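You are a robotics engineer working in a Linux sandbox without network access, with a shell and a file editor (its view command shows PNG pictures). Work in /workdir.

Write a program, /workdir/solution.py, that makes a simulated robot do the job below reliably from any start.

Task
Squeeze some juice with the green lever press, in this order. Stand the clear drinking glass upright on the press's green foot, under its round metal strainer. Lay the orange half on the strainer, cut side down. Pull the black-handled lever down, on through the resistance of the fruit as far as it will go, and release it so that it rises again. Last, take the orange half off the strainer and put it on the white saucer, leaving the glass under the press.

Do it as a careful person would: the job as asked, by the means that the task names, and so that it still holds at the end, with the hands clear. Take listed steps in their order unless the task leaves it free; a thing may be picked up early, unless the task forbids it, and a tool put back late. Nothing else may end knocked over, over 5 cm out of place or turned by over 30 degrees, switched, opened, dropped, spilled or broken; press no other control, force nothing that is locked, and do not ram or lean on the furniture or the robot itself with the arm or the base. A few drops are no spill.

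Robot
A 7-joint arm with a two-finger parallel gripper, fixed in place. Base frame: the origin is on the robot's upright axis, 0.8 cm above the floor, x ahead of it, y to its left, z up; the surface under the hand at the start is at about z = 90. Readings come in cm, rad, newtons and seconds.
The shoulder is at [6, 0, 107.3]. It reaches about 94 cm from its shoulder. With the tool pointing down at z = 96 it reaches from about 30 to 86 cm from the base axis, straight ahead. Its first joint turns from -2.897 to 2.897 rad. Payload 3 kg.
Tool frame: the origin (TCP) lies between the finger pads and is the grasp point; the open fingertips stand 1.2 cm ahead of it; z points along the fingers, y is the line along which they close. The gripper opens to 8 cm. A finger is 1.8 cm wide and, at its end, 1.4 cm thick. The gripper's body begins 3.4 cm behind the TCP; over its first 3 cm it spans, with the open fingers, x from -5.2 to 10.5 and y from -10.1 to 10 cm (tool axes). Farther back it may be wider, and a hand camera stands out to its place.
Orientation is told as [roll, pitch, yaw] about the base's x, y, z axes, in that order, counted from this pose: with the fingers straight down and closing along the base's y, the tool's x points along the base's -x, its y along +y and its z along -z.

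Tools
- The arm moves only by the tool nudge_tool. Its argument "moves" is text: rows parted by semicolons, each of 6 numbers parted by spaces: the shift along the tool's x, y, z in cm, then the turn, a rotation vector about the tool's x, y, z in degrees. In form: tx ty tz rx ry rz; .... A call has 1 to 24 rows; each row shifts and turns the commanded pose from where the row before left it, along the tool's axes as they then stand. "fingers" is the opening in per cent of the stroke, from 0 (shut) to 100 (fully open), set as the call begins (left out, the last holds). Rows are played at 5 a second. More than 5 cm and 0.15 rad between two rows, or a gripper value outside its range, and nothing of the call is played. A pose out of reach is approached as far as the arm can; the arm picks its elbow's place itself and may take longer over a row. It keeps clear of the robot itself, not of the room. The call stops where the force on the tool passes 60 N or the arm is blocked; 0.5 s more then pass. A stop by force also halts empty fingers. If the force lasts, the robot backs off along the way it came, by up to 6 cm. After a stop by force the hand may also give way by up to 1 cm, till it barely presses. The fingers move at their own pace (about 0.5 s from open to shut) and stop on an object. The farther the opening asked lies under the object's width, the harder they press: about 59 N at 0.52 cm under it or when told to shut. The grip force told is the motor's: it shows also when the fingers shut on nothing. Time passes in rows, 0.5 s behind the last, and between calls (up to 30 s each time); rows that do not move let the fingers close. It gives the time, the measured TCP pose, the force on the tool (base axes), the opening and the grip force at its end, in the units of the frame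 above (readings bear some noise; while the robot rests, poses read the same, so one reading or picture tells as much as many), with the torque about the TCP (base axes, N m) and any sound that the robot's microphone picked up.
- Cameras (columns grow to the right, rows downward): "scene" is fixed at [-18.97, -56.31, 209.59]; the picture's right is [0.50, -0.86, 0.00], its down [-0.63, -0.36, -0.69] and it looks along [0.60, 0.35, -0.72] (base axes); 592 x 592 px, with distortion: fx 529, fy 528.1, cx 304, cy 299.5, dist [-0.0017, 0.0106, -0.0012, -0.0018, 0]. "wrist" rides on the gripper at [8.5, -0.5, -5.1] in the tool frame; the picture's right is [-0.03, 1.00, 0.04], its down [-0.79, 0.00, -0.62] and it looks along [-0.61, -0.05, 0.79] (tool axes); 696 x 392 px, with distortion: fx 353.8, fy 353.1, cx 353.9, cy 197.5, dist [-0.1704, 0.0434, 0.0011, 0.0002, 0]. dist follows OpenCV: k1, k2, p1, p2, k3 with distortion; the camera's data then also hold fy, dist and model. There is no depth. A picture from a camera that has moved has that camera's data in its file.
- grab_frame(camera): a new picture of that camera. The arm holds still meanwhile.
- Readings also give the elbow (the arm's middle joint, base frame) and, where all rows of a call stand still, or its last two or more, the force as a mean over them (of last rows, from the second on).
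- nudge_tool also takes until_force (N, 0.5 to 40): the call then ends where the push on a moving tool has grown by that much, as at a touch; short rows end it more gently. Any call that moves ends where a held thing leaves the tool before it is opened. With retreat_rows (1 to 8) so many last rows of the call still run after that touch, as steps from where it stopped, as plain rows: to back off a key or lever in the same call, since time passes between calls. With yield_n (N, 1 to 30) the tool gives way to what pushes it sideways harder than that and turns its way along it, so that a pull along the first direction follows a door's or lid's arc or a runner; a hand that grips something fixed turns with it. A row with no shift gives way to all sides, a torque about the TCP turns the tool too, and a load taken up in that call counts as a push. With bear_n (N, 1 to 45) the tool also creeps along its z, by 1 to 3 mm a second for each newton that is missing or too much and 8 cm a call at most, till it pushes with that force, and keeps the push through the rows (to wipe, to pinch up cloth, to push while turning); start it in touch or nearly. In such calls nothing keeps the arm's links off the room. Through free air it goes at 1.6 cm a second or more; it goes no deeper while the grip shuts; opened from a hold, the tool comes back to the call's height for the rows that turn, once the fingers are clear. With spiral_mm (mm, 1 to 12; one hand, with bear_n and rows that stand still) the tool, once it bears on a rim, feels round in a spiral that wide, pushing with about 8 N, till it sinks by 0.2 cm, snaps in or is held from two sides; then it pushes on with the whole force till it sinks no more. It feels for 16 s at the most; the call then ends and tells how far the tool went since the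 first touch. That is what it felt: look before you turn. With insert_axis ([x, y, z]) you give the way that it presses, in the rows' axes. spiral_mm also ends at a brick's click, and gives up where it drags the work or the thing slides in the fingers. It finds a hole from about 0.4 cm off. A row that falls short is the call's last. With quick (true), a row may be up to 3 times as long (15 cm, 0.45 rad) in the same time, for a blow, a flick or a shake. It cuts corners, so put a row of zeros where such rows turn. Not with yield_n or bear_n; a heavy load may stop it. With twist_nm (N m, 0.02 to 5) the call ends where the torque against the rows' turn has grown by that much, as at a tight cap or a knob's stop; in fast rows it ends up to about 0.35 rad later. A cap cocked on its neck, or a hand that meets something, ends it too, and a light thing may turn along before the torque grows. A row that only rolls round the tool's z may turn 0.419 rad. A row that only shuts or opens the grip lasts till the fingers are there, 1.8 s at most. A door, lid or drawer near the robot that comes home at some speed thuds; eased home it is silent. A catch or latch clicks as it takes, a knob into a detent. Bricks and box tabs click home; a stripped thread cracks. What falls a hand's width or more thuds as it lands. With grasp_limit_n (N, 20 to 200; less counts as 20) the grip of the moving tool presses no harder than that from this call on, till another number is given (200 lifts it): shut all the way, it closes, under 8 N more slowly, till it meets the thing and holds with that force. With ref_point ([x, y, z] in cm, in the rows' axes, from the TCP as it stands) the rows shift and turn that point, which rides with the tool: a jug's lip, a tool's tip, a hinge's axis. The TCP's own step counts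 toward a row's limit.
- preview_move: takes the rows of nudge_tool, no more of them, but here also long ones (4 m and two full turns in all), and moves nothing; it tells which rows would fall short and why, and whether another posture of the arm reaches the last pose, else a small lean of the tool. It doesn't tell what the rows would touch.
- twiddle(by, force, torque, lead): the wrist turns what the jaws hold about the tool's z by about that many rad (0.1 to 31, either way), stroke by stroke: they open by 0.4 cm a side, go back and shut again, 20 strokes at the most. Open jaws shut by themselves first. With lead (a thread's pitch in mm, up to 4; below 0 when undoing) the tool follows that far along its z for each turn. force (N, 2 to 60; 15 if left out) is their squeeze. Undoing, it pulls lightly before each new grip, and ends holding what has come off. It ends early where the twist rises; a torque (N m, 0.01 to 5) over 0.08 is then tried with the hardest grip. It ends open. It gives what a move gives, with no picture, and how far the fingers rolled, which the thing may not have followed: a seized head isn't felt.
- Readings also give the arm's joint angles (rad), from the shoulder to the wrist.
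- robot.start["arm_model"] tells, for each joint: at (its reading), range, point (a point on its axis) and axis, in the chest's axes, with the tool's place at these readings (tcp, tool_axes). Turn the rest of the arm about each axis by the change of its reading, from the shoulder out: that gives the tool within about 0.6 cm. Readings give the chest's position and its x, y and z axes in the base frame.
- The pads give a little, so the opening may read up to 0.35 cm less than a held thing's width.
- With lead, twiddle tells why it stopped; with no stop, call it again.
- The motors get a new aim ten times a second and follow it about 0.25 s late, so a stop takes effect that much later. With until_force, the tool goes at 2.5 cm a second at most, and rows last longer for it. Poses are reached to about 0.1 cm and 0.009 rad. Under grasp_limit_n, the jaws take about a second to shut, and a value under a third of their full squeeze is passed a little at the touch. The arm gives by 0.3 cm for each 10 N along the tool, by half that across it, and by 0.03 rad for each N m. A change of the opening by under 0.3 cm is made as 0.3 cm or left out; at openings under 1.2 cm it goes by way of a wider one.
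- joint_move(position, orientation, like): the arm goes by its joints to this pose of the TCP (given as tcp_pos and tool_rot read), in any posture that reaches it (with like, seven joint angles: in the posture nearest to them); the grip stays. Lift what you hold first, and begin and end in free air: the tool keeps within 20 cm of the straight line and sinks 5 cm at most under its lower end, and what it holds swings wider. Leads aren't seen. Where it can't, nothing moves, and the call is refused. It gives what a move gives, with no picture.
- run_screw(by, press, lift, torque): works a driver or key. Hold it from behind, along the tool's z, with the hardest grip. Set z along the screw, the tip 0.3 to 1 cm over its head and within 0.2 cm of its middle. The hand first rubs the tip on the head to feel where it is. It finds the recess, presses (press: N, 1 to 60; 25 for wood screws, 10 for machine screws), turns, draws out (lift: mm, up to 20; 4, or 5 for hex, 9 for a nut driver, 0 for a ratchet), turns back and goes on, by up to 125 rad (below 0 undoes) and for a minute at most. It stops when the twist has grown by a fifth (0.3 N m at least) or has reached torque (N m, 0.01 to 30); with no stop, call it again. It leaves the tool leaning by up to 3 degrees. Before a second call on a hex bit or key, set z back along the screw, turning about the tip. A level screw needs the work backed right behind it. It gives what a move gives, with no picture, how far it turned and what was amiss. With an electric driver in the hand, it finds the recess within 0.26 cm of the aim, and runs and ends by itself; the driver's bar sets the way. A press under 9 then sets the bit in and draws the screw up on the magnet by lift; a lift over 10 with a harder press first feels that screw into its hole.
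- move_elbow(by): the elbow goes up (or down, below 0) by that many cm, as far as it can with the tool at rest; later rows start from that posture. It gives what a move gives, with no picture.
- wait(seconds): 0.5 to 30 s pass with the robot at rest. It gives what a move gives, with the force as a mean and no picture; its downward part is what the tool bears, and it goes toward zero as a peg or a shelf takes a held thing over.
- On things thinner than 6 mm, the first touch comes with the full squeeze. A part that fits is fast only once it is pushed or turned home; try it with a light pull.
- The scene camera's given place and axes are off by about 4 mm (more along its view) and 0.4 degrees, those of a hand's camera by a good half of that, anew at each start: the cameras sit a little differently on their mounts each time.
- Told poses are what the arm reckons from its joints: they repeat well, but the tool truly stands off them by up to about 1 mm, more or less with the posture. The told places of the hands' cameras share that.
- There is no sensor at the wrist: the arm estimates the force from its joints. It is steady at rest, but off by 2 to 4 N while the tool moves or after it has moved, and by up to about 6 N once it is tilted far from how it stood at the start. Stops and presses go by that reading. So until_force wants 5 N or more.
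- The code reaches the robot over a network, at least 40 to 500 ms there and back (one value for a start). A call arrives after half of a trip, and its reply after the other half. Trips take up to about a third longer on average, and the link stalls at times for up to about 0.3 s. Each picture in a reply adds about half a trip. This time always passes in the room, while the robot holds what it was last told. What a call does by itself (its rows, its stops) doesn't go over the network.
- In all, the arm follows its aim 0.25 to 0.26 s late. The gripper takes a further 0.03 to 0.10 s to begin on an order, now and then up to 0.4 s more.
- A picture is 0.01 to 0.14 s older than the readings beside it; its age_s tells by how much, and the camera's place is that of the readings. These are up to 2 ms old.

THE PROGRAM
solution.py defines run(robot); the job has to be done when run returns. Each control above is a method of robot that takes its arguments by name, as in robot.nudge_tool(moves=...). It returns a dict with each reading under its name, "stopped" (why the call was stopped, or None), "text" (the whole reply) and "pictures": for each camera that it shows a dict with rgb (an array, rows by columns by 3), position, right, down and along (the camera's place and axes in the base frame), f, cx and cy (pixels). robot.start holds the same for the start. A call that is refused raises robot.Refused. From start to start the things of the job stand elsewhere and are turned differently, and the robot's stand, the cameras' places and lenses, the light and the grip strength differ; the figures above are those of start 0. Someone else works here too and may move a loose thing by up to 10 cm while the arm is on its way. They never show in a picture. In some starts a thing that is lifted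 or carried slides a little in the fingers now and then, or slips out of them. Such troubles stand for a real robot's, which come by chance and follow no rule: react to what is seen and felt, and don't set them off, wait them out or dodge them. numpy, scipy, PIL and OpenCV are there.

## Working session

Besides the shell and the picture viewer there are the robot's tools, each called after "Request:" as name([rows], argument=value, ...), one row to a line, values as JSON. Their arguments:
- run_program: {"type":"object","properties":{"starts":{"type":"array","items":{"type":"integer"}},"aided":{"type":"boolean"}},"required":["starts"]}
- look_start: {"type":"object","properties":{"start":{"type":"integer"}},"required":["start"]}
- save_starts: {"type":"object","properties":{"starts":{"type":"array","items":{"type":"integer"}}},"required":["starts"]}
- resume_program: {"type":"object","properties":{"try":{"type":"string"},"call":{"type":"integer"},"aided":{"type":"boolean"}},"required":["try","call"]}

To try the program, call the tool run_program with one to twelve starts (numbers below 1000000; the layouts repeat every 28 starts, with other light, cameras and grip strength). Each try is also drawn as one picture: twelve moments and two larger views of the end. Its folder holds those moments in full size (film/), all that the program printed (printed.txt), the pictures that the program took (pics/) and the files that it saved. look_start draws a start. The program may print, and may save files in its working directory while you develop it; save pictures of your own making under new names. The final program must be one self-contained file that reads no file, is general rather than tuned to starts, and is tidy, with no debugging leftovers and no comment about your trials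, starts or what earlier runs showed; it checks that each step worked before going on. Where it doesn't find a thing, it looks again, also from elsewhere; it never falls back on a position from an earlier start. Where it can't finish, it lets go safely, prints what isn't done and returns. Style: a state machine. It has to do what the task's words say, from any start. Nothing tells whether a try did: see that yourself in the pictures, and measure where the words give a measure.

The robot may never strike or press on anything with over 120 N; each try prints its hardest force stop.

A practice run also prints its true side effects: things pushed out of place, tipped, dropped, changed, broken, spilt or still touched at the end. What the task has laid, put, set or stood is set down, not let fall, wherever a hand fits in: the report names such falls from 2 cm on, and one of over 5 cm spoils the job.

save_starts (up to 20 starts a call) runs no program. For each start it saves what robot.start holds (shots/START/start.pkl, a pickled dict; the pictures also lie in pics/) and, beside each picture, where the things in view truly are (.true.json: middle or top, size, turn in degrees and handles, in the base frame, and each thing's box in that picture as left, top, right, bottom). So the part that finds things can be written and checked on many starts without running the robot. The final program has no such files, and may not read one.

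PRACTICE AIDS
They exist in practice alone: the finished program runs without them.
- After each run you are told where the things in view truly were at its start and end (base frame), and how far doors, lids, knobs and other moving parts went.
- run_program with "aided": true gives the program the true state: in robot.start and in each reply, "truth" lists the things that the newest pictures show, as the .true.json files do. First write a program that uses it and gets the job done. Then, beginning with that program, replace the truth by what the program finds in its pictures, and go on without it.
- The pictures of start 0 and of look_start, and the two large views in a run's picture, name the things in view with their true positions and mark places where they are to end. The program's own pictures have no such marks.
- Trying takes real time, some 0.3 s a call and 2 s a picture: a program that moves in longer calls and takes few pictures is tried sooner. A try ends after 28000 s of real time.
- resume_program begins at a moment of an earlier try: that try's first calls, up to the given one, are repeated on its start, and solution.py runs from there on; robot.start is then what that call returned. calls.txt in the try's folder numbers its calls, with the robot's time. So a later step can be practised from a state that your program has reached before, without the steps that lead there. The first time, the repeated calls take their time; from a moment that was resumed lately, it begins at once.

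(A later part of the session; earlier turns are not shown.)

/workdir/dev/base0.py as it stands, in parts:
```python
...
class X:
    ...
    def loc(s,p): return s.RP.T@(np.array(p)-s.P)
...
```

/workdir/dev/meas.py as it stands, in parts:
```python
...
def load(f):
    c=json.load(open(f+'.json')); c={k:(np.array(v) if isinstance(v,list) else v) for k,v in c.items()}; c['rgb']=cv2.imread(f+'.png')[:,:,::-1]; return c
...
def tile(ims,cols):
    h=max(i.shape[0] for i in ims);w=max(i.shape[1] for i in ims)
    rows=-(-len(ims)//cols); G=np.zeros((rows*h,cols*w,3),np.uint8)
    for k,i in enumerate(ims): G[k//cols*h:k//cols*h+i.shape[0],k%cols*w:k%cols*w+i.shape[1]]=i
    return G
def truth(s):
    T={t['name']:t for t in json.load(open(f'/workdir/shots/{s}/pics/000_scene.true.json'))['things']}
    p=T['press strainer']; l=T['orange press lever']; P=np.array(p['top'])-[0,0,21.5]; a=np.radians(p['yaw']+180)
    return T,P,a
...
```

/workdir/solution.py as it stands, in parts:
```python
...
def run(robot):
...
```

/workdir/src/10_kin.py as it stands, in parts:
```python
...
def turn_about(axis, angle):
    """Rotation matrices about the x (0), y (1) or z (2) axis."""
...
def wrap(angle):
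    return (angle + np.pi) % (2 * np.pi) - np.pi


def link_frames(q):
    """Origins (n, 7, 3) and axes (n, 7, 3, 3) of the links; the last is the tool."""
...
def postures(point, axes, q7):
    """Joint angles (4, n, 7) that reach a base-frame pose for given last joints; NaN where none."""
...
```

```bash
cd /workdir && cat > src/00_head.py <<'E'
"""Squeeze an orange half with the lever press: glass, orange, lever, saucer.

Lengths are in cm and angles in rad. Unless a name says otherwise, places are in the press
frame: its origin is on the counter under the strainer, x points from there to the press's
column, and z is up. That frame is found anew by the cameras on every run.
"""
from collections import Counter, namedtuple
from enum import Enum, auto
from itertools import product

import cv2
import numpy as np
from scipy.optimize import least_squares
from scipy.spatial.transform import Rotation

DEG = np.pi / 180
UP = np.array([0.0, 0.0, 1.0])

# The robot, in its base frame and in its links' frames.
SHOULDER = np.array([6.0, 0.0, 107.3])
UPPER_ARM = np.array([8.25, 0.0, 31.6])
FOREARM = np.array([-8.25, 0.0, 38.4])
WRIST_TO_TCP = np.array([-8.8, 0.0, 20.7])
TOOL_DOWN = np.diag([-1.0, 1.0, -1.0])
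FULL_OPENING = 8.0
PALM_DEPTH = 3.4
COUNTER_LEVEL = 90.0

# The press.
FOOT_FRONT, FOOT_BACK, FOOT_SIDE, FOOT_TOP = -11.0, 15.0, 10.0, 1.4
STRAINER_TOP = 21.5
PIVOT = np.array([10.5, 0.0, 27.5])
LEVER_TRAVEL = 68 * DEG
HANDLE_START, HANDLE_END, HANDLE_RADIUS = 26.5, 37.5, 1.3

# The loose things.
ORANGE_RADIUS, ORANGE_HEIGHT = 3.5, 3.5
SAUCER_RADIUS, SAUCER_HEIGHT = 7.5, 1.9

Pose = namedtuple("Pose", "point axes")
Thing = namedtuple("Thing", "base radius height")


class Setback(Exception):
    """A step did not work out; the message says what was seen or felt."""


E
cat > src/20_space.py <<'E'


def tool_pose(point, heading, tilt):
    """The tool with its fingers closing level, tilted from straight down towards a heading."""
    return Pose(np.asarray(point, float), turn_about(2, heading) @ turn_about(1, -tilt) @ TOOL_DOWN)


def ahead(heading):
    return np.array([np.cos(heading), np.sin(heading), 0.0])


def shifted(pose, shift):
    return Pose(pose.point + shift, pose.axes)


def compose(frame, pose):
    """A pose given in a frame, told in that frame's parent."""
    return Pose(frame.point + pose.point @ frame.axes.T, frame.axes @ pose.axes)


def relative(frame, pose):
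    """A pose given in a frame's parent, told in that frame."""
    return Pose((pose.point - frame.point) @ frame.axes, frame.axes.T @ pose.axes)


def between(start, end, step, turn_step):
    """Evenly spaced poses after start up to end; both may hold a batch of poses."""
    shift = end.point - start.point
    turn = Rotation.from_matrix(np.swapaxes(start.axes, -1, -2) @ end.axes).as_rotvec()
    count = int(np.ceil(max(np.linalg.norm(shift, axis=-1).max() / step,
                            np.linalg.norm(turn, axis=-1).max() / turn_step, 1)))
    return [Pose(start.point + shift * part, start.axes @ Rotation.from_rotvec(turn * part).as_matrix())
            for part in np.arange(1, count + 1) / count]


def follow(q, target):
    """Postures after the least joint motion to nearby base-frame poses, and their misses."""
    for _ in range(3):
        origins, axes = link_frames(q)
        turn = Rotation.from_matrix(target.axes @ np.swapaxes(axes[:, 6], 1, 2)).as_rotvec()
        error = np.hstack([target.point - origins[:, 6], 30 * turn])
        hinges = np.stack([axes[:, joint, :, 2 - joint % 2] for joint in range(7)], 1)
        rates = np.concatenate([np.cross(hinges, origins[:, 6:] - origins), 30 * hinges], 2)
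        weights = np.linalg.solve(np.swapaxes(rates, 1, 2) @ rates + np.eye(6), error[..., None])
        q = q + (rates @ weights)[..., 0]
    return q, np.linalg.norm(error, axis=1)


# ---------------------------------------------------------------- free space and planning

def ball_row(link, start, end, count, radius):
    return [(link, *centre, radius) for centre in np.linspace(start, end, count)]


# Balls (link, x, y, z, radius) that cover the robot; those of the arm include a margin.
ARM_BALLS = np.array(
    ball_row(2, (0, 0, 12), (3, 0, 26), 3, 7.5) + ball_row(3, (0, -4.5, 0), (0, 4.5, 0), 2, 8.5)
    + ball_row(4, (0, 0, -32), (0, 0, -22), 3, 7.5))
HAND_BALLS = np.array(
    ball_row(4, (0, 4, -18), (0, 4, -18), 1, 6.2) + ball_row(4, (0, 7.5, -13), (0, 8.5, -5), 3, 4.7)
    + ball_row(4, (0, 0, 0), (0, 7.5, 0), 3, 6.3) + ball_row(5, (-4.4, 0, -1), (-4.4, 0, -1), 1, 6.2)
    + ball_row(6, (0, 0, -17), (0, 0, -25), 3, 5.4) + ball_row(6, (0, 0, -11), (0, 0, -14), 2, 4.5)
    + ball_row(6, (-1.8, -7, -12), (1.8, -7, -12), 2, 2.6)
    + ball_row(6, (0, -7.4, -8.6), (0, 7.4, -8.6), 5, 3.1)
    + ball_row(6, (0, -8, -5.3), (0, 8, -5.3), 7, 2.4)
    + ball_row(6, (-4.2, -0.6, -4.5), (-4.2, 0.6, -4.5), 2, 1.2)
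    + ball_row(6, (-4.2, -0.6, -6.5), (-4.2, 0.6, -6.5), 2, 1.2)
    + ball_row(6, (4.5, 0, -8), (7, 0, -7), 2, 1.0)
    + ball_row(6, (0, -5.4, -2.2), (0, 5.4, -2.2), 2, 1.4)
    + ball_row(6, (0, -4.7, 0.3), (0, 4.7, 0.3), 2, 1.0))

# Rods (start, end, radius) of the robot's own column and camera mast, in the base frame.
OWN_COLUMN = [((3, 0, 70), (3, 0, 80), 11.0), ((6, 0, 80), (6, 0, 107), 7.5)]
OWN_MAST = [((-16, 18, 70), (-16, 18, 150), 3.5), ((-12, 13, 155), (-12, 24, 155), 9.0)]

# Boxes (x range, y range, z range) of the press, and keep-out zones of the counter's fittings.
FIXED_BOXES = np.array([
    [(FOOT_FRONT, FOOT_BACK), (-FOOT_SIDE, FOOT_SIDE), (-9, FOOT_TOP)],
    [(7.8, 13.5), (-2.7, 2.7), (0, 29.5)],  # column
    [(-31.5, 40), (-150, 150), (-90, 0)],  # counter
    [(-36, 40), (-150, 150), (-90, -5)],  # drawers
    [(28, 60), (-150, 150), (0, 150)],  # wall
    [(-45, 40), (-150, -92), (-90, 150)],  # cabinet
    [(-20, 21), (31.2, 57), (-9, 3)],  # nut mill: tray
    [(-5.2, 21), (33.2, 56), (0, 37)],  # body
    [(-4.5, 19), (34.5, 54), (0, 57)],  # hopper
    [(-15.5, 0), (38, 50), (11, 31)],  # nozzle
    [(-31, 30), (48, 150), (0, 12)],  # jars
    [(-18, 30), (60, 150), (0, 66)],  # tanks
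    [(-31, 30), (85, 150), (0, 28)],  # bottles
    [(-10.5, 16), (-51.5, -26), (-9, 2.2)],  # carbonator: foot
    [(5.5, 16), (-51.5, -27.5), (0, 23)],  # body
    [(6.5, 16), (-51.5, -34.5), (0, 35)],  # gas bottle
    [(-27, -8), (-85, -55), (0, 22)],  # bottles
], float)
FIXED_RODS = [((11.2, -38, 24), (-2.2, -38, 47), 2.5), ((3, -38, 32), (5, -38, 34), 4.5)]
STRAINER_DISCS = [Thing(low * UP, radius, STRAINER_TOP - low) for low, radius in
                  ((15.7, 0.8), (17.8, 2.0), (18.5, 3.2), (19.2, 4.4), (20.0, 5.8))]


def lever_point(angle, radius):
    """The point of the lever's axis at a radius, with the lever pulled down by an angle."""
    slope = LEVER_TRAVEL - angle
    return PIVOT + np.multiply.outer(radius, [-np.cos(slope), 0.0, np.sin(slope)])


RAISED_LEVER = [(PIVOT, lever_point(0, HANDLE_END - 0.5), 1.6),
                ((2.7, -1.6, 39.2), (2.7, 1.6, 39.2), 1.6), ((3.8, -3, 36.4), (3.8, 3, 36.4), 1.6),
                ((4.9, -1.6, 33.4), (4.9, 1.6, 33.4), 1.6)]


def rod_distance(points, start, end, radius):
    start = np.asarray(start, np.float32)
    span = np.asarray(end, np.float32) - start
    offset = points - start
    part = np.clip((offset * span).sum(-1) / (span * span).sum(-1), 0, 1)
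    return np.linalg.norm(offset - part[..., None] * span, axis=-1) - radius


def outside_distance(*overhangs):
    """Signed distance to a solid, from how far a point overhangs it along square directions."""
    outer = np.sqrt(sum(np.maximum(overhang, 0) ** 2 for overhang in overhangs))
    return outer + np.minimum(np.maximum.reduce(overhangs), 0)


Route = namedtuple("Route", "poses cost detail", defaults=(0.0, None))


class Space:
    """What stands around the robot, and ways through it."""

    def __init__(self, limits, camera_mount):
        self.site = Pose(np.zeros(3), np.eye(3))
        self.limits = np.asarray(limits)
        self.things = {}
        camera = (6, *(camera_mount.point - 1.25 * camera_mount.axes[:, 2]), 1.9)
        self.balls = np.vstack([ARM_BALLS, HAND_BALLS, camera])
        self.random = np.random.default_rng(0)

    def clearance(self, q, touching=(), load=()):
        """The least gap at each posture, with load (balls in the tool frame) in the hand."""
        balls = np.vstack([self.balls] + [(6, *ball) for ball in load])
        origins, axes = link_frames(q)
        centres = np.concatenate(
            [origins[:, link, None] + balls[balls[:, 0] == link, 1:4] @ np.swapaxes(axes[:, link], 1, 2)
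             for link in range(2, 7)], 1).astype(np.float32)
        local = ((centres - self.site.point) @ self.site.axes).astype(np.float32)
        x, y, z = np.ascontiguousarray(np.moveaxis(local, -1, 0))
        gaps = [outside_distance(*(abs(v - float(low + high) / 2) - float(high - low) / 2
                                   for v, (low, high) in zip((x, y, z), box))) for box in FIXED_BOXES]
        discs = STRAINER_DISCS + [Thing(thing.base, thing.radius + 0.5, thing.height + 0.2)
                                  for name, thing in self.things.items() if name not in touching]
        gaps += [outside_distance(np.hypot(x - base[0], y - base[1]) - radius,
                                  abs(z - base[2] - height / 2) - height / 2)
                 for base, radius, height in discs]
        gaps += [rod_distance(local, *rod)
                 for rod in FIXED_RODS + ([] if "lever" in touching else RAISED_LEVER)]
        gaps += [rod_distance(centres, *rod) for rod in OWN_MAST]
        room = (np.minimum.reduce(gaps) - balls[:, 4]).min(1)

        shoulder, side, upper = origins[:, :1], axes[:, 1, None, :, 1], axes[:, 2, None, :, 2]
        own = OWN_COLUMN + [(shoulder - 6.5 * side, shoulder + 6.5 * side, 7.0),
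                            (shoulder, shoulder + 18 * upper, 6.5)]
        hand = slice(len(ARM_BALLS) + 1, None)
        gaps = [rod_distance(centres[:, hand], *rod) for rod in own]
        return np.minimum(room, (np.minimum.reduce(gaps) - balls[hand, 4]).min(1))

    def slack(self, q):
        """How far each posture is from a joint's end, a stretched elbow or a folded wrist."""
        ends = np.minimum(q - self.limits[:, 0], self.limits[:, 1] - q).min(-1)
        return np.minimum.reduce([ends, q[..., 3] - 0.6, 2.4 - q[..., 5]])

    def strain(self, q, gap):
        """A cost that grows near obstacles and joint ends."""
        return 3 / (np.maximum(gap, 0) + 0.5) + 0.15 / (np.maximum(self.slack(q), 0) + 0.02)

    def entries(self, pose, near, count):
        """Up to count well spread postures for a pose, those nearest to a posture first."""
        q = postures(*compose(self.site, pose), np.arange(*self.limits[6], 0.03)).reshape(-1, 7)
        q = q[np.isfinite(q).all(1)]
        q = q[(self.slack(q) > 0.1) & (abs(q[:, 2]) < 2.2) & (abs(q[:, 1]) < 1.55)]
        chosen = []
        while len(q) and len(chosen) < count:
            chosen.append(q[np.linalg.norm(q - near, axis=1).argmin()])
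            q = q[np.linalg.norm(q - chosen[-1], axis=1) > 0.5]
        return chosen

    def choose(self, routes, q_now, touching=(), load=(), loaded=slice(0), entries=0):
        """The best route that the arm can follow, with the posture to begin it in.

        With entries, so many postures are tried for each route's first pose; without, routes
        begin where the arm is. The load is in the hand on the loaded legs.
        """
        starts = [(index, q) for index, route in enumerate(routes)
                  for q in (self.entries(route.poses[0], q_now, entries) if entries else [q_now])]
        if not starts:
            return None, None
        owner, first = (np.array(column) for column in zip(*starts))
        points = np.array([[pose.point for pose in route.poses] for route in routes])
        axes = np.array([[pose.axes for pose in route.poses] for route in routes])
        cost = np.array([route.cost for route in routes])[owner] + 0.3 * np.linalg.norm(first - q_now, axis=1)
        q, worst = first.copy(), np.zeros(len(first))
        alive = np.flatnonzero(self.clearance(q) > 1.5) if entries else np.arange(len(q))
        legs = range(points.shape[1] - 1)
        for leg in legs:
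            if not len(alive):
                break
            members = alive
            ends = [Pose(points[owner[members], k], axes[owner[members], k]) for k in (leg, leg + 1)]
            worst[:] = 0
            for pose in between(*ends, 2.5, 0.15):
                if not len(alive):
                    break
                rows = np.searchsorted(members, alive)
                moved, miss = follow(q[alive], compose(self.site, Pose(pose.point[rows], pose.axes[rows])))
                gap = self.clearance(moved, touching, load if leg in legs[loaded] else ())
                motion = np.linalg.norm(moved - q[alive], axis=1)
                cost[alive] += 0.3 * motion
                worst[alive] = np.maximum(worst[alive], self.strain(moved, gap))
                q[alive] = moved
                alive = alive[(gap > 0) & (miss < 0.1) & (motion < 0.5) & (self.slack(moved) > 0.06)]
            cost += 2 * worst / len(legs)
        if not len(alive):
            return None, None
        best = alive[cost[alive].argmin()]
        return routes[owner[best]], first[best]

    def joint_path(self, start, goal, load=()):
        """Postures from start to goal with free straight joint moves between them, or None."""
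        ends = np.array([start, goal])
        end_gaps = self.clearance(ends, load=load) - 0.2

        def free_part(a, b):
            line = np.linspace(a, b, int(np.linalg.norm(b - a) / 0.04) + 2)
            wanted = (end_gaps + 4 * np.linalg.norm(line[:, None] - ends, axis=2)).min(1)
            blocked = self.clearance(line, load=load) < np.minimum(wanted, 3.5)
            return line[max(blocked.argmax() - 3, 0)] if blocked.any() else b

        def grow(tree, target):
            branch = min(tree, key=lambda path: np.linalg.norm(path[-1] - target))
            tree.append(branch + [free_part(branch[-1], target)])
            return tree[-1][-1]

        trees = [[start]], [[goal]]
        joined = grow(trees[0], goal) is goal
        for turn in range(400):
            if joined:
                break
            sample = ends[turn % 2] + self.random.normal(0, self.random.uniform(0.15, 0.9), 7)
            tip = grow(trees[turn % 2], np.clip(sample, self.limits[:, 0] + 0.15, self.limits[:, 1] - 0.15))
            joined = grow(trees[1 - turn % 2], tip) is tip
        if not joined:
            return None
        corners = trees[0][-1] + trees[1][-1][::-1]
        dense = [q for a, b in zip(corners, corners[1:]) for q in np.linspace(a, b, 5)[1:]]
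        path = [start]
        while dense:
            reach = next((k for k in range(len(dense) - 1, 0, -1)
                          if free_part(path[-1], dense[k]) is dense[k]), 0)
            path.append(dense[reach])
            dense = dense[reach + 1:]
        return path
E
cat > src/30_arm.py <<'E'


# ---------------------------------------------------------------- the arm

def reading_pose(reading):
    return Pose(np.array(reading["tcp_pos"], float),
                Rotation.from_euler("xyz", reading["tool_rot"]).as_matrix() @ TOOL_DOWN)


def picture_pose(picture):
    axes = np.column_stack([picture["right"], picture["down"], picture["along"]])
    return Pose(np.array(picture["position"], float), Rotation.from_matrix(axes).as_matrix())


class Arm:
    """The robot's controls, in the press frame."""

    def __init__(self, robot, space):
        self.robot, self.space = robot, space
        self.reading = robot.start
        self.aim = reading_pose(robot.start)

    @property
    def q(self):
        return np.array(self.reading["joint angles"])

    @property
    def pose(self):
        return relative(self.space.site, reading_pose(self.reading))

    @property
    def force(self):
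        return np.array(self.reading["ft_force"]) @ self.space.site.axes

    @property
    def opening(self):
        return self.reading["gripper_width"]

    def glide(self, poses, step=3.0, **options):
        """Move through poses in straight lines; return why the arm stopped early, or None."""
        rows, last = [], self.aim
        for pose in poses:
            for target in between(last, compose(self.space.site, pose), step, min(0.1, 0.05 * step)):
                move = relative(last, target)
                row = [*move.point, *Rotation.from_matrix(move.axes).as_rotvec(degrees=True)]
                rows.append(" ".join(f"{value:.4f}" for value in row))
                last = target
        for first in range(0, len(rows), 24):
            self.reading = self.robot.nudge_tool(moves="; ".join(rows[first:first + 24]), **options)
            if self.reading["stopped"]:
                self.aim = reading_pose(self.reading)
                return self.reading["stopped"]
        self.aim = last
        return None

    def move(self, poses, step=3.0, **options):
        """Like glide, where a stop is a setback."""
        stopped = self.glide(poses, step, **options)
        if stopped:
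            raise Setback(stopped)

    def rest(self, rows=3, **options):
        self.reading = self.robot.nudge_tool(moves="; ".join(["0 0 0 0 0 0"] * rows), **options)

    def grip(self, force):
        self.rest(7, fingers=0, grasp_limit_n=force)

    def open(self, width=FULL_OPENING):
        self.rest(4, fingers=float(min(100, 100 * width / FULL_OPENING)))

    def travel(self, goal, load=()):
        """Go to a posture by the joints, round whatever is in the way."""
        path = self.space.joint_path(self.q, goal, load)
        if path is None:
            raise Setback("no free way for the arm")
        for start, end in zip(path, path[1:]):
            for q in np.linspace(start, end, int(abs(end - start).max() / 0.6) + 2)[1:]:
                origins, axes = link_frames(q)
                target = Pose(origins[0, 6], axes[0, 6])
                self.reading = self.robot.joint_move(
                    position=target.point.tolist(), like=q.tolist(),
                    orientation=Rotation.from_matrix(target.axes @ TOOL_DOWN).as_euler("xyz").tolist())
                self.aim = reading_pose(self.reading) if self.reading["stopped"] else target
                if self.reading["stopped"]:
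                    raise Setback(self.reading["stopped"])
E
cat > src/40_routes.py <<'E'


# ---------------------------------------------------------------- ways to take and put things

Grip = namedtuple("Grip", "tilt height setback")


def grip_pose(grip, base, heading, back=0.0, up=0.0, tilt=None):
    """The tool that grips a thing standing at base, or stands back and up from there."""
    point = base - (grip.setback + back) * ahead(heading) + (grip.height + up) * UP
    return tool_pose(point, heading, grip.tilt if tilt is None else tilt)


def heading_of(pose):
    return np.arctan2(-pose.axes[0, 1], pose.axes[1, 1])


def load_balls(grip, thing):
    """Balls in the tool frame that cover a gripped thing."""
    tool = grip_pose(grip, np.zeros(3), 0.0)
    centres = [(thing.radius - 0.8) * ahead(angle) + height * UP
               for angle in np.arange(8) * 45 * DEG for height in np.arange(1.0, thing.height, 4.0)]
    return [(*((centre - tool.point) @ tool.axes), 1.0) for centre in centres]


def glass_grip(glass, tilt):
    """The deepest grip across the glass that leaves its rim clear of the palm."""
    setback = np.sin(tilt) * np.clip(glass.radius - 2.55, 0.7, 1.15)
    depth = (PALM_DEPTH - 0.3 - (glass.radius - setback) * np.sin(tilt)) / np.cos(tilt)
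    return Grip(tilt, glass.height - np.clip(depth, 1.0, 2.5), setback)


def low_glass_grip(glass, camera_ball):
    """The flattest grip, to fit under the strainer, that keeps the hand camera off the ground."""
    x, _, z, radius = camera_ball
    for tilt in np.arange(64, 44, -1) * DEG:
        grip = glass_grip(glass, tilt)
        if grip.height - x * np.sin(tilt) - z * np.cos(tilt) - radius > 1.1:
            break
    return grip


def glass_approach(grip, base, heading):
    """Poses from a view of the rim from above down to the grip."""
    return [grip_pose(grip, base, heading, 6, 17, min(grip.tilt, 18 * DEG)),
            grip_pose(grip, base, heading, 4, 9, min(grip.tilt, 32 * DEG)),
            grip_pose(grip, base, heading, 4.5, 2.5),
            grip_pose(grip, base, heading, 2, 0.4),
            grip_pose(grip, base, heading)]


def glass_delivery(grip, heading):
    """Poses that bring the glass over the foot's edge and in under the spout."""
    spot = FOOT_TOP * UP - 0.6 * ahead(heading)
    return [grip_pose(grip, spot, heading, back, up) for back, up in ((7, 2.2), (4, 1.6), (0, 0.7))]


def orange_approach(grip, base, heading):
    return [grip_pose(grip, base, heading, back, up) for back, up in ((6, 14), (2.5, 6.5), (1, 3.2), (0, 0))]


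def lever_pose(angle, top_tilt, bottom_tilt):
    """The tool on the handle's end; it swivels there so as to push along its axis at the bottom."""
    part = np.clip(angle / (50 * DEG), 0, 1)
    return tool_pose(lever_point(angle, HANDLE_END - 2.3), 0.0, top_tilt + part * (bottom_tilt - top_tilt))


def detours(start, end, heights):
    """Pairs of poses to pass between two poses: straight, or swinging out towards the front."""
    first, last = heading_of(start), heading_of(end)
    for height, front in product(heights, (None, -12, -19, -26)):
        pair = []
        for pose, part in ((start, 0.2), (end, 0.8)):
            point = start.point + part * (end.point - start.point) if front is None else pose.point.copy()
            point[2] = max(point[2], pose.point[2]) + height
            if front is not None:
                point[0] = front
            turn = first + part * wrap(last - first) - heading_of(pose)
            pair.append(Pose(point, turn_about(2, turn) @ pose.axes))
        yield pair, 0.15 * height
E
cat > dev/plantest.py <<'E'
import sys,pickle,time,json
sys.path.insert(0,'/workdir/dev')
import meas
exec(''.join(open(f'/workdir/src/{f}.py').read() for f in ('00_head','10_kin','20_space','30_arm','40_routes')))
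np.set_printoptions(suppress=True,precision=2,linewidth=200)
for s in map(int,sys.argv[1:]):
    T,P,a=meas.truth(s); st=pickle.load(open(f'/workdir/shots/{s}/start.pkl','rb'))
    sp=Space(st['arm_model']['range'],relative(reading_pose(st),picture_pose(st['pictures']['wrist'])))
    sp.site=Pose(P,turn_about(2,a)); loc=lambda p:((np.array(p)-P)@sp.site.axes)*[1,1,0]
    g=T['juice glass']; G=Thing(loc(g['centre']),sum(g['size'][:2])/4,g['size'][2])
    O=Thing(loc(T['orange half']['centre']),3.5,3.5); S=Thing(loc(T['saucer']['centre']),7.5,1.9)
    sp.things=dict(glass=G,orange=O,saucer=S); q=np.array(st['joint angles'])
    t=time.time(); out=[s,'c0 %.1f'%sp.clearance(q)[0]]
    grip=low_glass_grip(G,sp.balls[-1,1:])
    ok=[h for h in range(-180,180,15) if sp.choose([Route(glass_approach(grip,G.base,h*DEG))],q,('glass',),entries=6)[0]]
    out+=['G',G.base[:2],round(grip.tilt/DEG),ok]
    ok2=[h for h in range(-90,91,15) if sp.choose([Route([grip_pose(grip,FOOT_TOP*UP,h*DEG,9,4)]+glass_delivery(grip,h*DEG))],q,('glass',),entries=6)[0]]
    out+=['D',ok2]
    og=Grip(23*DEG,1.9,0)
    ok3=[h for h in range(-180,180,15) if sp.choose([Route(orange_approach(og,S.base+.5*UP,h*DEG))],q,('saucer',),entries=6)[0]]
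    out+=['S',ok3]
    print(*out,'%.1fs'%(time.time()-t))
E
python3 dev/plantest.py $(seq 0 27) | sed 's/, /,/g'
```

```text
0 c0 -3.4 G [-14.74 -38.65] 63 [-105,-60,-30,-15,0,15] D [-60,-45,-30,-15,0,15,30,45,60,75] S [30,45,60,120,135,150] 0.3s
1 c0 3.8 G [-17.27 -27.02] 63 [-150,-90,60] D [-60,-45,15,45,60,75] S [-45,-30,-15,0] 0.3s
2 c0 12.4 G [ -1.52 -18.19] 63 [0,15,30] D [-45,0,15,30,45,60] S [-30,-15,0] 0.2s
3 c0 10.2 G [-19.46 -34.89] 60 [30,45] D [-30,0,15,30,45,60,75] S [-15,0] 0.3s
4 c0 8.0 G [  0.73 -17.6 ] 63 [30] D [-30,0,15,30,45,60] S [0,15,30,60,165] 0.2s
5 c0 0.9 G [-20.57 -24.7 ] 55 [-165,-105,-90,45,60,75,90,105,120] D [-60,-45,0,15,30,45,60,75] S [15,30,45] 0.3s
6 c0 9.9 G [-21.97 -13.67] 61 [30,45,60,75,90,105,120,135,165] D [-15,0,15,45,60,75] S [-165,-150,-135,-120,-105,-75,-60,-45,-30,60,75,105,120,135,150] 0.5s
7 c0 12.5 G [-17.07  -1.99] 63 [45,60,75,90,105] D [30,45,60,75] S [-180,-30,-15,0,15,30] 0.3s
8 c0 2.7 G [ -3.56 -20.44] 64 [] D [-60,-45,30,45,60] S [15,30,45,60] 0.2s
9 c0 -0.7 G [-15.4 -39.8] 61 [-90,-75,-60,-30,-15,0,15] D [-60,-45,-30,-15,0,15,30,45,60,75] S [15,30,45,60,75,135,150] 0.4s
10 c0 3.4 G [-18.  -19.9] 56 [-180,-165,-105,-90,-75,-60,30,45,60,75,90,105] D [-60,-45,-30,-15,0,15,30,60,75] S [-180,-165,-150,-45,-30,-15,0] 0.4s
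11 c0 11.0 G [-24.23 -30.38] 56 [-135,-120,-105,-90,-75,-45,-30,-15,0,15,30,45] D [-30,-15,0,15,30,45,60,75] S [0] 0.3s
12 c0 1.5 G [-22.4  -9.8] 62 [105,120,135,150,165] D [-60,-45,45,60,75] S [-180,-165,-150,-135,-60,-15,0,15,30,45,60,120,135,150] 0.5s
13 c0 10.8 G [-25.94 -20.96] 58 [-180,-165,-120,-105,-90,75,90,105,120,135,150,165] D [-60,-45,-30,-15,0,15,30,45,60,75] S [-15,0] 0.4s
14 c0 9.7 G [ -6.71 -22.31] 59 [15,30,45] D [0,15,30,45] S [-15,0,15,30,45,60,75,150,165] 0.3s
15 c0 11.4 G [  5.62 -16.77] 55 [] D [0,15,30,45,60,75] S [-150,-135,-120,-45,-30,-15,0,15,30,45,60,75,90,105,135] 0.3s
16 c0 7.9 G [-18.05   1.05] 64 [45,60,75,90,105] D [30,45,60,75] S [-15,0,15] 0.3s
17 c0 11.2 G [-12.32 -23.23] 59 [-165,15,30,45,60,75] D [-45,0,15,30,45,75] S [-15,0] 0.3s
18 c0 -1.4 G [-15.43 -12.98] 60 [90,105,165] D [-60,-45,-30,-15,75] S [0,15,30,45,60] 0.3s
19 c0 -0.1 G [-22.39   4.77] 61 [-135,-120,-60,-45,90,105,120] D [-60,-45,-30,15,30,45,60,75] S [15,30,45,60] 0.4s
20 c0 7.1 G [-25.14 -34.81] 62 [-150,-135,-120,-105,-15,0,15,30,45] D [-45,-15,0,15,30,45,60,75] S [-30,-15] 0.4s
21 c0 8.3 G [-13.62 -25.14] 57 [-165,-150,-90,-75,15,30,45,60] D [-60,-45,-30,-15,0,15,30,45,60,75] S [30,45] 0.3s
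22 c0 11.9 G [-23.41 -11.56] 58 [-180,-120,60,75,90,105,120,135,150,165] D [0,45,60,75] S [30,45,60,75,135,150] 0.4s
23 c0 0.1 G [ -2.95 -17.71] 59 [-30,30] D [-60,-45,0,15,30,45,60] S [15,30] 0.2s
24 c0 3.7 G [  1.73 -13.17] 60 [15,30,45] D [-60,-45,-30,-15,0,15,30,45,60,75] S [-180,-165,-15,0,15,165] 0.3s
25 c0 -4.8 G [-17.79  -2.31] 62 [-75,-60,-45,-30,-15,0,15,30,45,60,75,90] D [-60,-45,-30,-15,30,45,60] S [0] 0.4s
26 c0 2.1 G [-16.59   5.21] 61 [60,75,90] D [-60,-45,15,30,45,60,75] S [0,15,30] 0.3s
27 c0 0.5 G [-17.53 -26.65] 60 [-165,-150,-75] D [-60,-45,-30,30,45,60,75] S [-30,15,30] 0.3s
```

```bash
cd /workdir && python3 - <<'E'
import re
s=open('src/20_space.py').read()
s=s.replace('''    def clearance(self, q, touching=(), load=()):
        """The least gap at each posture, with load (balls in the tool frame) in the hand."""''','''    def ball_gaps(self, q, touching=(), load=()):
        """The gap round each ball at each posture, with load (balls in the tool frame) in the hand."""''')
s=s.replace('''        room = (np.minimum.reduce(gaps) - balls[:, 4]).min(1)
''','''        room = np.minimum.reduce(gaps)
''')
s=s.replace('''        gaps = [rod_distance(centres[:, hand], *rod) for rod in own]
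        return np.minimum(room, (np.minimum.reduce(gaps) - balls[hand, 4]).min(1))
''','''        for rod in own:
            room[:, hand] = np.minimum(room[:, hand], rod_distance(centres[:, hand], *rod))
        return room - balls[:, 4]

    def clearance(self, q, touching=(), load=()):
        return self.ball_gaps(q, touching, load).min(1)

    def way_out(self, q, pose, doubt):
        """The straight shift that best frees the arm, if the room may stand off by doubt."""
        ways = np.array([way for way in product((-2, -1, 0, 1), (-2, -1, 0, 1, 2), (0, 1, 2)) if any(way)], float)
        ways /= np.linalg.norm(ways, axis=1, keepdims=True)
        errors = doubt * np.vstack([np.zeros(3), np.eye(3), -np.eye(3)])
        q = np.tile(q, (len(ways) * len(errors), 1))
        crowding, trouble = [], 0
        for length in np.arange(0, 15.1, 1.5):
            points = (pose.point + length * ways[:, None] + errors).reshape(-1, 3)
            q, miss = follow(q, compose(self.site, Pose(points, pose.axes)))
            crowding.append(np.log(np.exp(-self.ball_gaps(q) / 1.5).sum(1)).reshape(len(ways), -1))
            trouble += ((miss > 0.5) | (self.slack(q) < 0.03)).reshape(len(ways), -1).mean(1)
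        change = np.array(crowding[1:]) - crowding[0]
        return 15 * ways[(np.exp(change).mean((0, 2)) + trouble).argmin()]
''')
open('src/20_space.py','w').write(s)
s=open('src/40_routes.py').read()
a=s.index('def glass_approach'); b=s.index('def orange_approach')
s=s[:a]+'''def approach(grip, base, heading, offsets):
    return [grip_pose(grip, base, heading, back, up) for back, up in offsets]


GLASS_FROM_ABOVE = ((4, 19), (3, 11), (3, 5.5), (3, 1), (0, 0))
GLASS_FROM_SIDE = ((8, 6), (4.5, 2), (2.5, 0.3), (0, 0))
ORANGE_FROM_ABOVE = ((6, 14), (2.5, 6.5), (1, 3.2), (0, 0))
ONTO_STRAINER = ((12, 7), (3.5, 5), (0.8, 2.6), (0, 0))


'''+s[s.index('def lever_pose'):]
open('src/40_routes.py','w').write(s)
E
cat > dev/proto.py <<'E'


import pickle, time
class Spy:
    def __init__(s, robot):
        s.r=robot; s.start=robot.start; s.Refused=robot.Refused; s.T={}; s.log=[]; s.note(robot.start,'start')
    def note(s,r,name):
        s.T.update({a['name']:a for a in r.get('truth') or []})
        s.log.append((name,getattr(s,'tag',''),r))
        if r['stopped'] and 'as much as was asked' not in r['stopped']: print('   STOP',name,r.get('time_s'),r['stopped'])
        for k in r:
            if 'sound' in k or 'heard' in k: print('   SOUND',k,r[k])
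    def __getattr__(s,n):
        if n=='tag': raise AttributeError
        def f(**kw):
            r=getattr(s.r,n)(**kw); s.note(r,n); return r
        return f

def run(robot):
    np.set_printoptions(suppress=True,precision=2,linewidth=200)
    robot=Spy(robot)
    try: proto(robot)
    except Setback as e: print('SETBACK',e)
    finally: pickle.dump(robot.log,open('log.pkl','wb'))

def proto(robot):
    st=robot.start
    sp=Space(st['arm_model']['range'],relative(reading_pose(st),picture_pose(st['pictures']['wrist'])))
    p=robot.T['press strainer']; sp.site=Pose(np.array(p['top'])-21.5*UP,turn_about(2,(p['yaw']+180)*DEG))
    arm=Arm(robot,sp)
    loc=lambda p:(np.array(p)-sp.site.point)@sp.site.axes
    def see(tag,cam='wrist'):
        robot.tag=tag; robot.grab_frame(camera=cam); upd()
    def upd():
        g=robot.T['juice glass']
        sp.things['glass']=Thing(loc(g['centre'])-g['size'][2]/2*UP,sum(g['size'][:2])/4,g['size'][2])
        sp.things['orange']=Thing(loc(robot.T['orange half']['centre'])-1.4*UP,3.5,3.5)
        sp.things['saucer']=Thing(loc(robot.T['saucer']['centre'])*[1,1,0],7.5,1.9)
    def say(t,name=None):
        upd(); x=''
        if name: x=f'{name} {sp.things[name].base} rel {sp.things[name].base-arm.pose.point} tilt {robot.T["juice glass"]["tilt"] if name=="glass" else np.ptp(np.array(robot.T["orange half"]["corners"])[:,2]):.1f}'
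        print('%.0f'%arm.reading['time_s'],t,arm.pose.point,'F',arm.force.round(1),'w',arm.opening,arm.reading['gripper_force'],x)
    def enter(routes,**kw):
        r,q=sp.choose(routes,arm.q,entries=8,**kw)
        if r is None: raise Setback('no route')
        arm.travel(q); return r
    upd()
    if sp.clearance(arm.q)[0]<6:
        w=sp.way_out(arm.q,arm.pose,1.2); print('out',w); arm.move([shifted(arm.pose,w)])
    for y in (5,-20):
        enter([Route([tool_pose([x,y,38],h*DEG,-15*DEG)]*2,abs(h)*.02+abs(x+22)*.1) for x in (-25,-22,-19) for h in (-20,0,20)]); see('survey')
    see('survey','scene')
    def take(name,grip,offsets,headings,force):
        for attempt in range(4):
            b=sp.things[name].base.copy()
            r=enter([Route(approach(grip,b,h*DEG,offsets),0,h) for h in headings],touching=(name,))
            for pose in r.poses[:3]:
                arm.move([pose]); see('take '+name)
                if np.linalg.norm(sp.things[name].base-b)>0.5: print('MOVED',name,pose.point-b,sp.things[name].base-b); arm.move([r.poses[0]]); break
            else:
                arm.move(r.poses[3:],1.0); upd()
                if np.linalg.norm(sp.things[name].base-b)>0.5: print('MOVED LATE',name,sp.things[name].base-b); arm.move(r.poses[::-1]); continue
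                arm.grip(force); say('gripped h%d'%r.detail,name); return r
    def carry(name,grip,lift,base,offsets,headings,heights=(0,6)):
        load=load_balls(grip,sp.things[name])
        up=shifted(arm.pose,lift)
        routes=[Route([arm.pose,up]+pair+approach(grip,base,h*DEG,offsets),c,h) for h in headings for pair,c in detours(up,grip_pose(grip,base,h*DEG,*offsets[0]),heights)]
        r,_=sp.choose(routes,arm.q,(name,)+(('saucer',) if base[2]==0.5 else ()),load,slice(1,-1))
        if r is None: raise Setback('no carry '+name)
        for pose in r.poses[1:-1]:
            s=arm.glide([pose],2.5); say(' carry h%d'%r.detail,name)
            if s:
                robot.wait(seconds=1); see('lost','scene'); say('LOST',name); print(robot.T['juice glass' if name=='glass' else 'orange half']); raise Setback('lost')
        arm.rest(); arm.glide([r.poses[-1],shifted(r.poses[-1],-1*UP)],0.25,until_force=6); say('down',name)
        arm.open(); say('open',name)
        return r
    G=sp.things['glass']; g1=glass_grip(G,32*DEG); g2=low_glass_grip(G,sp.balls[-1,1:]); print(G,g1,g2)
    def slide(h):
        return approach(g2,FOOT_TOP*UP-6.6*ahead(h*DEG),h*DEG,GLASS_FROM_SIDE+((0,.6),(-6,.6),(-6,0)))
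    hs=[h for h in range(-70,71,10) if sp.choose([Route(slide(h))],arm.q,('glass',),entries=8)[0]]; print(hs)
    take('glass',g1,GLASS_FROM_ABOVE,range(-120,121,10),35)
    h=sp.choose([Route(slide(h),0,h) for h in hs],arm.q,('glass',),entries=8)[0].detail
    spot=FOOT_TOP*UP-6.6*ahead(h*DEG)
    carry('glass',g1,4*UP,spot,((6,3),(1,1),(0,0)),[h])
    arm.move(approach(g1,spot,h*DEG,((4,1),(8,10)))); see('staged')
    r=enter([Route(slide(h))],touching=('glass',)); see('side')
    arm.move(r.poses[1:2]); see('side'); arm.move(r.poses[2:4],1.0); arm.grip(35); say('regrip','glass')
    arm.move(r.poses[4:6],1.0); arm.rest(); say('in','glass'); arm.glide([shifted(r.poses[-1],-UP)],0.25,until_force=6); arm.open(); say('placed','glass')
    arm.move([r.poses[3],r.poses[1],r.poses[0]],2.); see('placed')
    og=Grip(23*DEG,1.9,0)
    take('orange',og,ORANGE_FROM_ABOVE,range(-90,91,10),30)
    r=carry('orange',og,28*UP,STRAINER_TOP*UP,ONTO_STRAINER,range(-40,41,10),(0,))
    for pose in r.poses[-3:-5:-1]: arm.move([pose]); see('loaded')
    def lever(a,b):
        top=lever_pose(0,a*DEG,b*DEG)
        return [shifted(top,-9*top.axes[:,2])]+[lever_pose(x*DEG,a*DEG,b*DEG) for x in range(0,71,5)]
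    r=enter([Route(lever(a,b),0.01*a+0.03*abs(b),(a,b)) for a in (40,50,60,70,80) for b in (-10,0,10,20,30)],touching=('lever',)); see('handle')
    a,b=np.array(r.detail)*DEG; print('lever',r.detail)
    arm.move([r.poses[1]],2.); arm.grip(200); see('lever','scene')
    def lv(x):
        arm.rest(); d=arm.pose.point-PIVOT; m=68-np.degrees(np.arctan2(d[2],-d[0])); t=np.cross([0,-1,0],d)/np.linalg.norm(d)
        print(' cmd',x,'meas %.1f'%m,'true',robot.T['orange press lever']['now'],'Ft %.1f'%(arm.force@t),arm.force.round(1),arm.reading['torque'],arm.opening,robot.T['orange half']['top_z'])
    for x in [0,10,20,30,40,45,50,54,57,60,62,64,66,68,69,70,71]:
        s=arm.glide([lever_pose(x*DEG,a,b)] if x>40 or x==0 else [lever_pose(y*DEG,a,b) for y in (x-7.5,x-5,x-2.5,x)],2.0 if x<51 else 0.5); lv(x)
        if s or np.linalg.norm(arm.force)>48: break
    see('pressed','scene')
    arm.glide([lever_pose(y*DEG,a,b) for y in np.arange(66,14,-2.5)]); lv(16)
    arm.open(); lv(16); robot.wait(seconds=2); lv(16)
    arm.move([shifted(arm.pose,-8*arm.pose.axes[:,2])]); see('released','scene'); say('released','orange')
    r=take('orange',og,ONTO_STRAINER,range(-40,41,10),30)
    arm.move(r.poses[-2:-4:-1],1.5)
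    carry('orange',og,r.poses[0].point-arm.pose.point,sp.things['saucer'].base+0.5*UP,ORANGE_FROM_ABOVE,range(-90,91,10),(0,))
    arm.move([shifted(arm.pose,-14*arm.pose.axes[:,2])]); see('done'); see('done','scene'); say('done','orange')
E
cat src/{00_head,10_kin,20_space,30_arm,40_routes}.py dev/proto.py > solution.py
```

```text
(no output)
```

Request:
run_program(starts=[22], aided=true)

```text
start 22: the program ran to its end; ended at 197 s after 135 calls; force stops 0; side effects: none; picture: runs/008_start22/film.png
truly, at the start (base frame, cm): juice glass middle [34.0, 24.8, 94.3], turned -94.0 degrees; foot of the orange press top [44.5, 48.7, 91.0], turned -140.0 degrees; orange half middle [15.6, 50.5, 91.0]; press strainer top [44.5, 48.7, 111.1], turned -140.0 degrees; orange press lever middle [47.3, 51.1, 131.2], turned to -0.0 degrees (shut 0.0, open 68.0); saucer middle [27.3, 65.9, 90.6], turned -145.0 degrees; carbonator clamp lever middle [72.0, 22.2, 124.7], turned to 0.0 degrees (shut 0.0, open 60.0); table water bottle middle [66.9, -9.8, 99.6], turned -69.0 degrees; gas cylinder valve middle [83.2, 19.9, 121.2], turned to 0.0 degrees (shut 0.0, open 90.0); farm milk bottle middle [76.3, -14.7, 98.1], turned -50.0 degrees
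truly, at the end (base frame, cm): juice glass middle [44.6, 48.1, 95.7], turned -135.0 degrees; orange half middle [27.2, 65.8, 91.4]; press strainer top [44.5, 48.7, 111.1], turned -140.0 degrees; orange press lever middle [47.3, 51.1, 131.2], turned to -0.0 degrees (shut 0.0, open 68.0); saucer middle [27.2, 65.6, 90.6], turned -145.0 degrees; nut mill run key middle [17.8, 73.9, 104.6], slid to -0.0 (shut 0.0, open 0.4); nut butter mill power switch middle [7.4, 84.8, 95.5], turned to -25.0 degrees (shut -25.0, open 25.0); top label drawer middle [40.5, 38.9, 72.5], slid to 0.0 (shut 0.0, open 40.0)
truly, parts that move: orange press lever turns from 0 (shut) to 68 (open) degrees: -0 at the start, -0 to 66.5 on the way, -0 at the end; carbonator clamp lever turns from 0 (shut) to 60 (open) degrees: 0 at the start, 0 to 0 on the way, 0 at the end; gas cylinder valve turns from 0 (shut) to 90 (open) degrees: 0 at the start, 0 to 0 on the way, 0 at the end; gas key slides from 0 (shut) to 4 (open) mm: -0 at the start, -0 to -0 on the way, -0 at the end; nut mill run key slides from 0 (shut) to 4 (open) mm: -0 at the start, -0 to -0 on the way, -0 at the end; top label drawer slides from 0 (shut) to 400 (open) mm: 0 at the start, 0 to 0 on the way, 0 at the end; nut butter mill power switch turns from -25 (shut) to 25 (open) degrees: -25 at the start, -25 to -25 on the way, -25 at the end

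 cmd 50 meas 49.8 true 50.2 Ft -4.4 [ 8.4 -3.9  1.9] [0.31, -0.38, 0.15] 2.48 114.7
 cmd 54 meas 53.8 true 54.2 Ft -4.2 [ 9.2 -5.1  2. ] [0.35, -0.24, 0.16] 2.48 114.7
 cmd 57 meas 56.8 true 57.1 Ft -4.4 [10.3 -3.3  2.4] [0.39, -0.3, 0.13] 2.48 114.7
 cmd 60 meas 59.7 true 60.0 Ft -5.7 [11.9 -2.   4. ] [0.25, -0.3, 0.01] 2.48 114.7
 cmd 62 meas 61.4 true 61.6 Ft -8.9 [10.2 -2.7  7.8] [0.32, -0.34, 0.05] 2.48 114.6
 cmd 64 meas 62.7 true 62.9 Ft -17.4 [10.6 -4.5 16.5] [0.18, -0.43, 0.0] 2.48 114.4
 cmd 66 meas 64.0 true 64.3 Ft -25.5 [ 9.  -5.7 24.9] [0.22, -0.34, 0.05] 2.48 114.2
   SOUND heard thud
 cmd 68 meas 65.2 true 65.5 Ft -36.2 [ 7.6 -5.4 35.9] [0.2, -0.35, 0.03] 2.48 114.0
 cmd 69 meas 65.8 true 66.0 Ft -42.5 [ 4.2 -3.9 42.4] [0.2, -0.37, 0.02] 2.48 113.9
 cmd 70 meas 66.3 true 66.5 Ft -49.6 [ 4.8 -4.2 49.5] [0.11, -0.31, 0.04] 2.48 113.8
 cmd 16 meas 16.1 true 15.8 Ft -0.1 [ 1.  -4.2 -1.1] [-0.42, 0.17, 0.33] 2.48 114.6
 cmd 16 meas 16.1 true -0.0 Ft 0.4 [ 0.  -0.9 -0.7] [-0.07, -0.07, 0.03] 7.98 114.6
 cmd 16 meas 16.1 true -0.0 Ft 0.5 [-0.1 -1.  -0.8] [-0.07, -0.08, 0.05] 7.98 114.6
162 released [-15.77   0.2   61.8 ] F [ 0.2 -1.8  0.6] w 7.98 0.1 orange [ 0.08 -0.06 21.5 ] rel [ 15.85  -0.26 -40.3 ] tilt 0.2
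174 gripped h0 [ 0.04  0.02 23.36] F [-0.2 -2.1  0.5] w 6.1 25.0 orange [ 0.08 -0.06 21.7 ] rel [ 0.04 -0.08 -1.66] tilt 0.3
178  carry h30 [-11.87  -0.01  30.36] F [ 0.6 -0.8 -1.1] w 6.03 26.6 orange [-11.92  -0.05  28.7 ] rel [-0.05 -0.04 -1.66] tilt 0.2
180  carry h30 [-11.96  -0.03  30.4 ] F [ 0.9 -0.8 -2.5] w 6.03 26.9 orange [-11.92  -0.05  28.8 ] rel [ 0.04 -0.02 -1.6 ] tilt 0.3
182  carry h30 [-12.01  21.28  16.4 ] F [-1.  -2.1 -1.2] w 6.03 26.4 orange [-12.    21.17  14.8 ] rel [ 0.01 -0.11 -1.6 ] tilt 0.3
184  carry h30 [-7.3  21.25 16.39] F [-0.4 -1.6 -1.5] w 6.03 26.2 orange [-7.32 21.15 14.7 ] rel [-0.02 -0.1  -1.69] tilt 0.3
185  carry h30 [-4.29 22.95  8.87] F [-0.2 -1.4 -0.9] w 6.03 26.0 orange [-4.28 22.91  7.2 ] rel [ 0.02 -0.04 -1.67] tilt 0.3
186  carry h30 [-2.97 23.75  5.6 ] F [ 0.4 -1.4 -0.3] w 6.03 26.4 orange [-2.99 23.66  4.  ] rel [-0.02 -0.09 -1.6 ] tilt 0.3
192 down [-2.03 24.28  2.36] F [-0.4 -1.1  0.9] w 6.05 26.7 orange [-2.04 24.17  0.7 ] rel [-0.01 -0.11 -1.66] tilt 0.3
194 open [-1.99 24.29  2.73] F [ 0.1 -1.   5.6] w 8.0 0.0 orange [-1.99 24.39  0.4 ] rel [-0.    0.09 -2.33] tilt 0.0
196 done [-6.77 21.53 15.61] F [-1.6 -0.6 -0.5] w 8.0 0.0 orange [-2.26 24.22  0.4 ] rel [  4.51   2.69 -15.21] tilt 0.0
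```

```bash
cd /workdir && head -34 runs/008_start22/printed.txt | cut -c1-170
```

```text
Thing(base=array([-23.41, -11.56,  -0.05]), radius=3.8, height=9.5) Grip(tilt=0.5585053606381855, height=np.float64(7.838250633546425), setback=np.float64(0.6094071538681
[-30, -20, -10, 0, 50, 60, 70]
26 gripped h110 [-23.17 -12.18   7.78] F [-1.4 -1.4 -1.6] w 7.38 29.0 glass [-23.47 -11.64  -0.05] rel [-0.3   0.55 -7.83] tilt 0.0
27  carry h70 [-23.13 -12.24  11.8 ] F [-0.6 -1.8 -4.1] w 7.38 29.2 glass [-23.47 -11.64   3.95] rel [-0.34  0.6  -7.85] tilt 0.0
28  carry h70 [-19.4  -12.28  11.91] F [-0.4 -0.5 -4. ] w 7.38 29.2 glass [-19.63 -11.73   4.05] rel [-0.23  0.56 -7.86] tilt 0.0
30  carry h70 [ -8.14 -12.42  12.24] F [-0.5 -0.3 -3.2] w 7.38 29.0 glass [ -8.12 -11.85   4.35] rel [ 0.02  0.57 -7.89] tilt 0.0
31  carry h70 [ -4.5  -12.53  12.28] F [-0.1 -0.9 -4.2] w 7.38 29.0 glass [ -4.42 -11.96   4.45] rel [ 0.08  0.57 -7.83] tilt 1.0
33  carry h70 [-2.79 -7.8  10.21] F [-1.  -1.1 -3.8] w 7.38 28.8 glass [-2.7  -7.26  2.35] rel [ 0.09  0.54 -7.86] tilt 1.0
36 down [-2.38 -6.82  9.23] F [-0.4 -1.4 -2.9] w 7.38 28.4 glass [-2.29 -6.3   1.45] rel [ 0.1   0.52 -7.78] tilt 1.0
38 open [-2.48 -6.89  9.26] F [-0.3 -0.9 -0.7] w 8.0 0.2 glass [-2.29 -6.3   1.35] rel [ 0.19  0.58 -7.91] tilt 0.0
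48 regrip [-2.66 -7.15  9.56] F [-0.8 -1.8 -1.7] w 7.41 28.8 glass [-2.44 -6.18  1.35] rel [ 0.22  0.98 -8.21] tilt 0.0
52 in [-0.62 -1.47 10.16] F [-0.5 -3.  -2.9] w 7.41 28.6 glass [-0.37 -0.6   1.95] rel [ 0.24  0.87 -8.21] tilt 0.0
55 placed [-0.54 -1.47  9.57] F [-0.6 -1.8 -0.9] w 8.0 0.0 glass [-0.31 -0.52  1.35] rel [ 0.23  0.94 -8.22] tilt 0.0
71 gripped h90 [-21.04  19.93   1.9 ] F [ 0.  -1.1 -0.2] w 6.07 25.0 orange [-21.12  19.94   0.2 ] rel [-0.08  0.01 -1.7 ] tilt 0.2
74  carry h40 [-21.06  19.88  29.95] F [-0.2 -0.5 -2.9] w 6.03 26.3 orange [-21.12  19.94  28.3 ] rel [-0.06  0.07 -1.65] tilt 0.2
75  carry h40 [-18.67  14.36  29.96] F [-0.6 -1.  -1.8] w 6.03 26.1 orange [-18.72  14.4   28.3 ] rel [-0.05  0.04 -1.66] tilt 0.1
78  carry h40 [-11.53  -2.22  30.42] F [-1.1  0.7 -2.5] w 6.03 25.9 orange [-11.53  -2.07  28.7 ] rel [ 0.    0.14 -1.72] tilt 0.1
79  carry h40 [-9.17 -7.72 30.46] F [ 0.5 -0.5 -1.9] w 6.03 26.6 orange [-9.13 -7.61 28.7 ] rel [ 0.04  0.11 -1.76] tilt 0.3
81  carry h40 [-2.59 -2.31 28.37] F [-1.6 -0.2 -1.7] w 6.03 26.2 orange [-2.57 -2.28 26.7 ] rel [ 0.03  0.03 -1.67] tilt 0.2
82  carry h40 [-0.52 -0.59 26.05] F [-0.8 -0.8 -2. ] w 6.03 25.9 orange [-0.51 -0.61 24.4 ] rel [ 0.01 -0.02 -1.65] tilt 0.2
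86 down [ 0.02 -0.04 23.41] F [-0.9 -0.7  0.8] w 6.03 25.9 orange [ 0.   0.  21.7] rel [-0.02  0.04 -1.71] tilt 0.2
88 open [ 0.02 -0.04 23.41] F [-0.7 -0.6  0.1] w 8.0 0.1 orange [ 0.08 -0.06 21.5 ] rel [ 0.06 -0.02 -1.91] tilt 0.0
lever (50, 0)
 cmd 0 meas -0.1 true -0.0 Ft -1.1 [ 1.2 -2.7  0. ] [0.21, -0.14, 0.14] 2.48 114.7
 cmd 10 meas 9.9 true 10.0 Ft -4.6 [ 4.3 -3.4  1.8] [0.07, -0.19, 0.03] 2.48 114.7
 cmd 20 meas 19.9 true 20.2 Ft -4.7 [ 3.9 -3.7  2.7] [0.21, -0.09, 0.15] 2.48 114.7
 cmd 30 meas 29.7 true 30.1 Ft -4.5 [ 5.1 -2.7  1.7] [0.28, -0.11, 0.12] 2.48 114.7
 cmd 40 meas 39.9 true 40.3 Ft -4.5 [ 7.3 -2.6  1.2] [0.33, -0.27, 0.06] 2.48 114.7
 cmd 45 meas 44.8 true 45.2 Ft -4.1 [ 7.3 -3.1  1.3] [0.31, -0.38, -0.1] 2.48 114.7
 cmd 50 meas 49.8 true 50.2 Ft -4.4 [ 8.4 -3.9  1.9] [0.31, -0.38, 0.15] 2.48 114.7
 cmd 54 meas 53.8 true 54.2 Ft -4.2 [ 9.2 -5.1  2. ] [0.35, -0.24, 0.16] 2.48 114.7
 cmd 57 meas 56.8 true 57.1 Ft -4.4 [10.3 -3.3  2.4] [0.39, -0.3, 0.13] 2.48 114.7
 cmd 60 meas 59.7 true 60.0 Ft -5.7 [11.9 -2.   4. ] [0.25, -0.3, 0.01] 2.48 114.7
 cmd 62 meas 61.4 true 61.6 Ft -8.9 [10.2 -2.7  7.8] [0.32, -0.34, 0.05] 2.48 114.6
```

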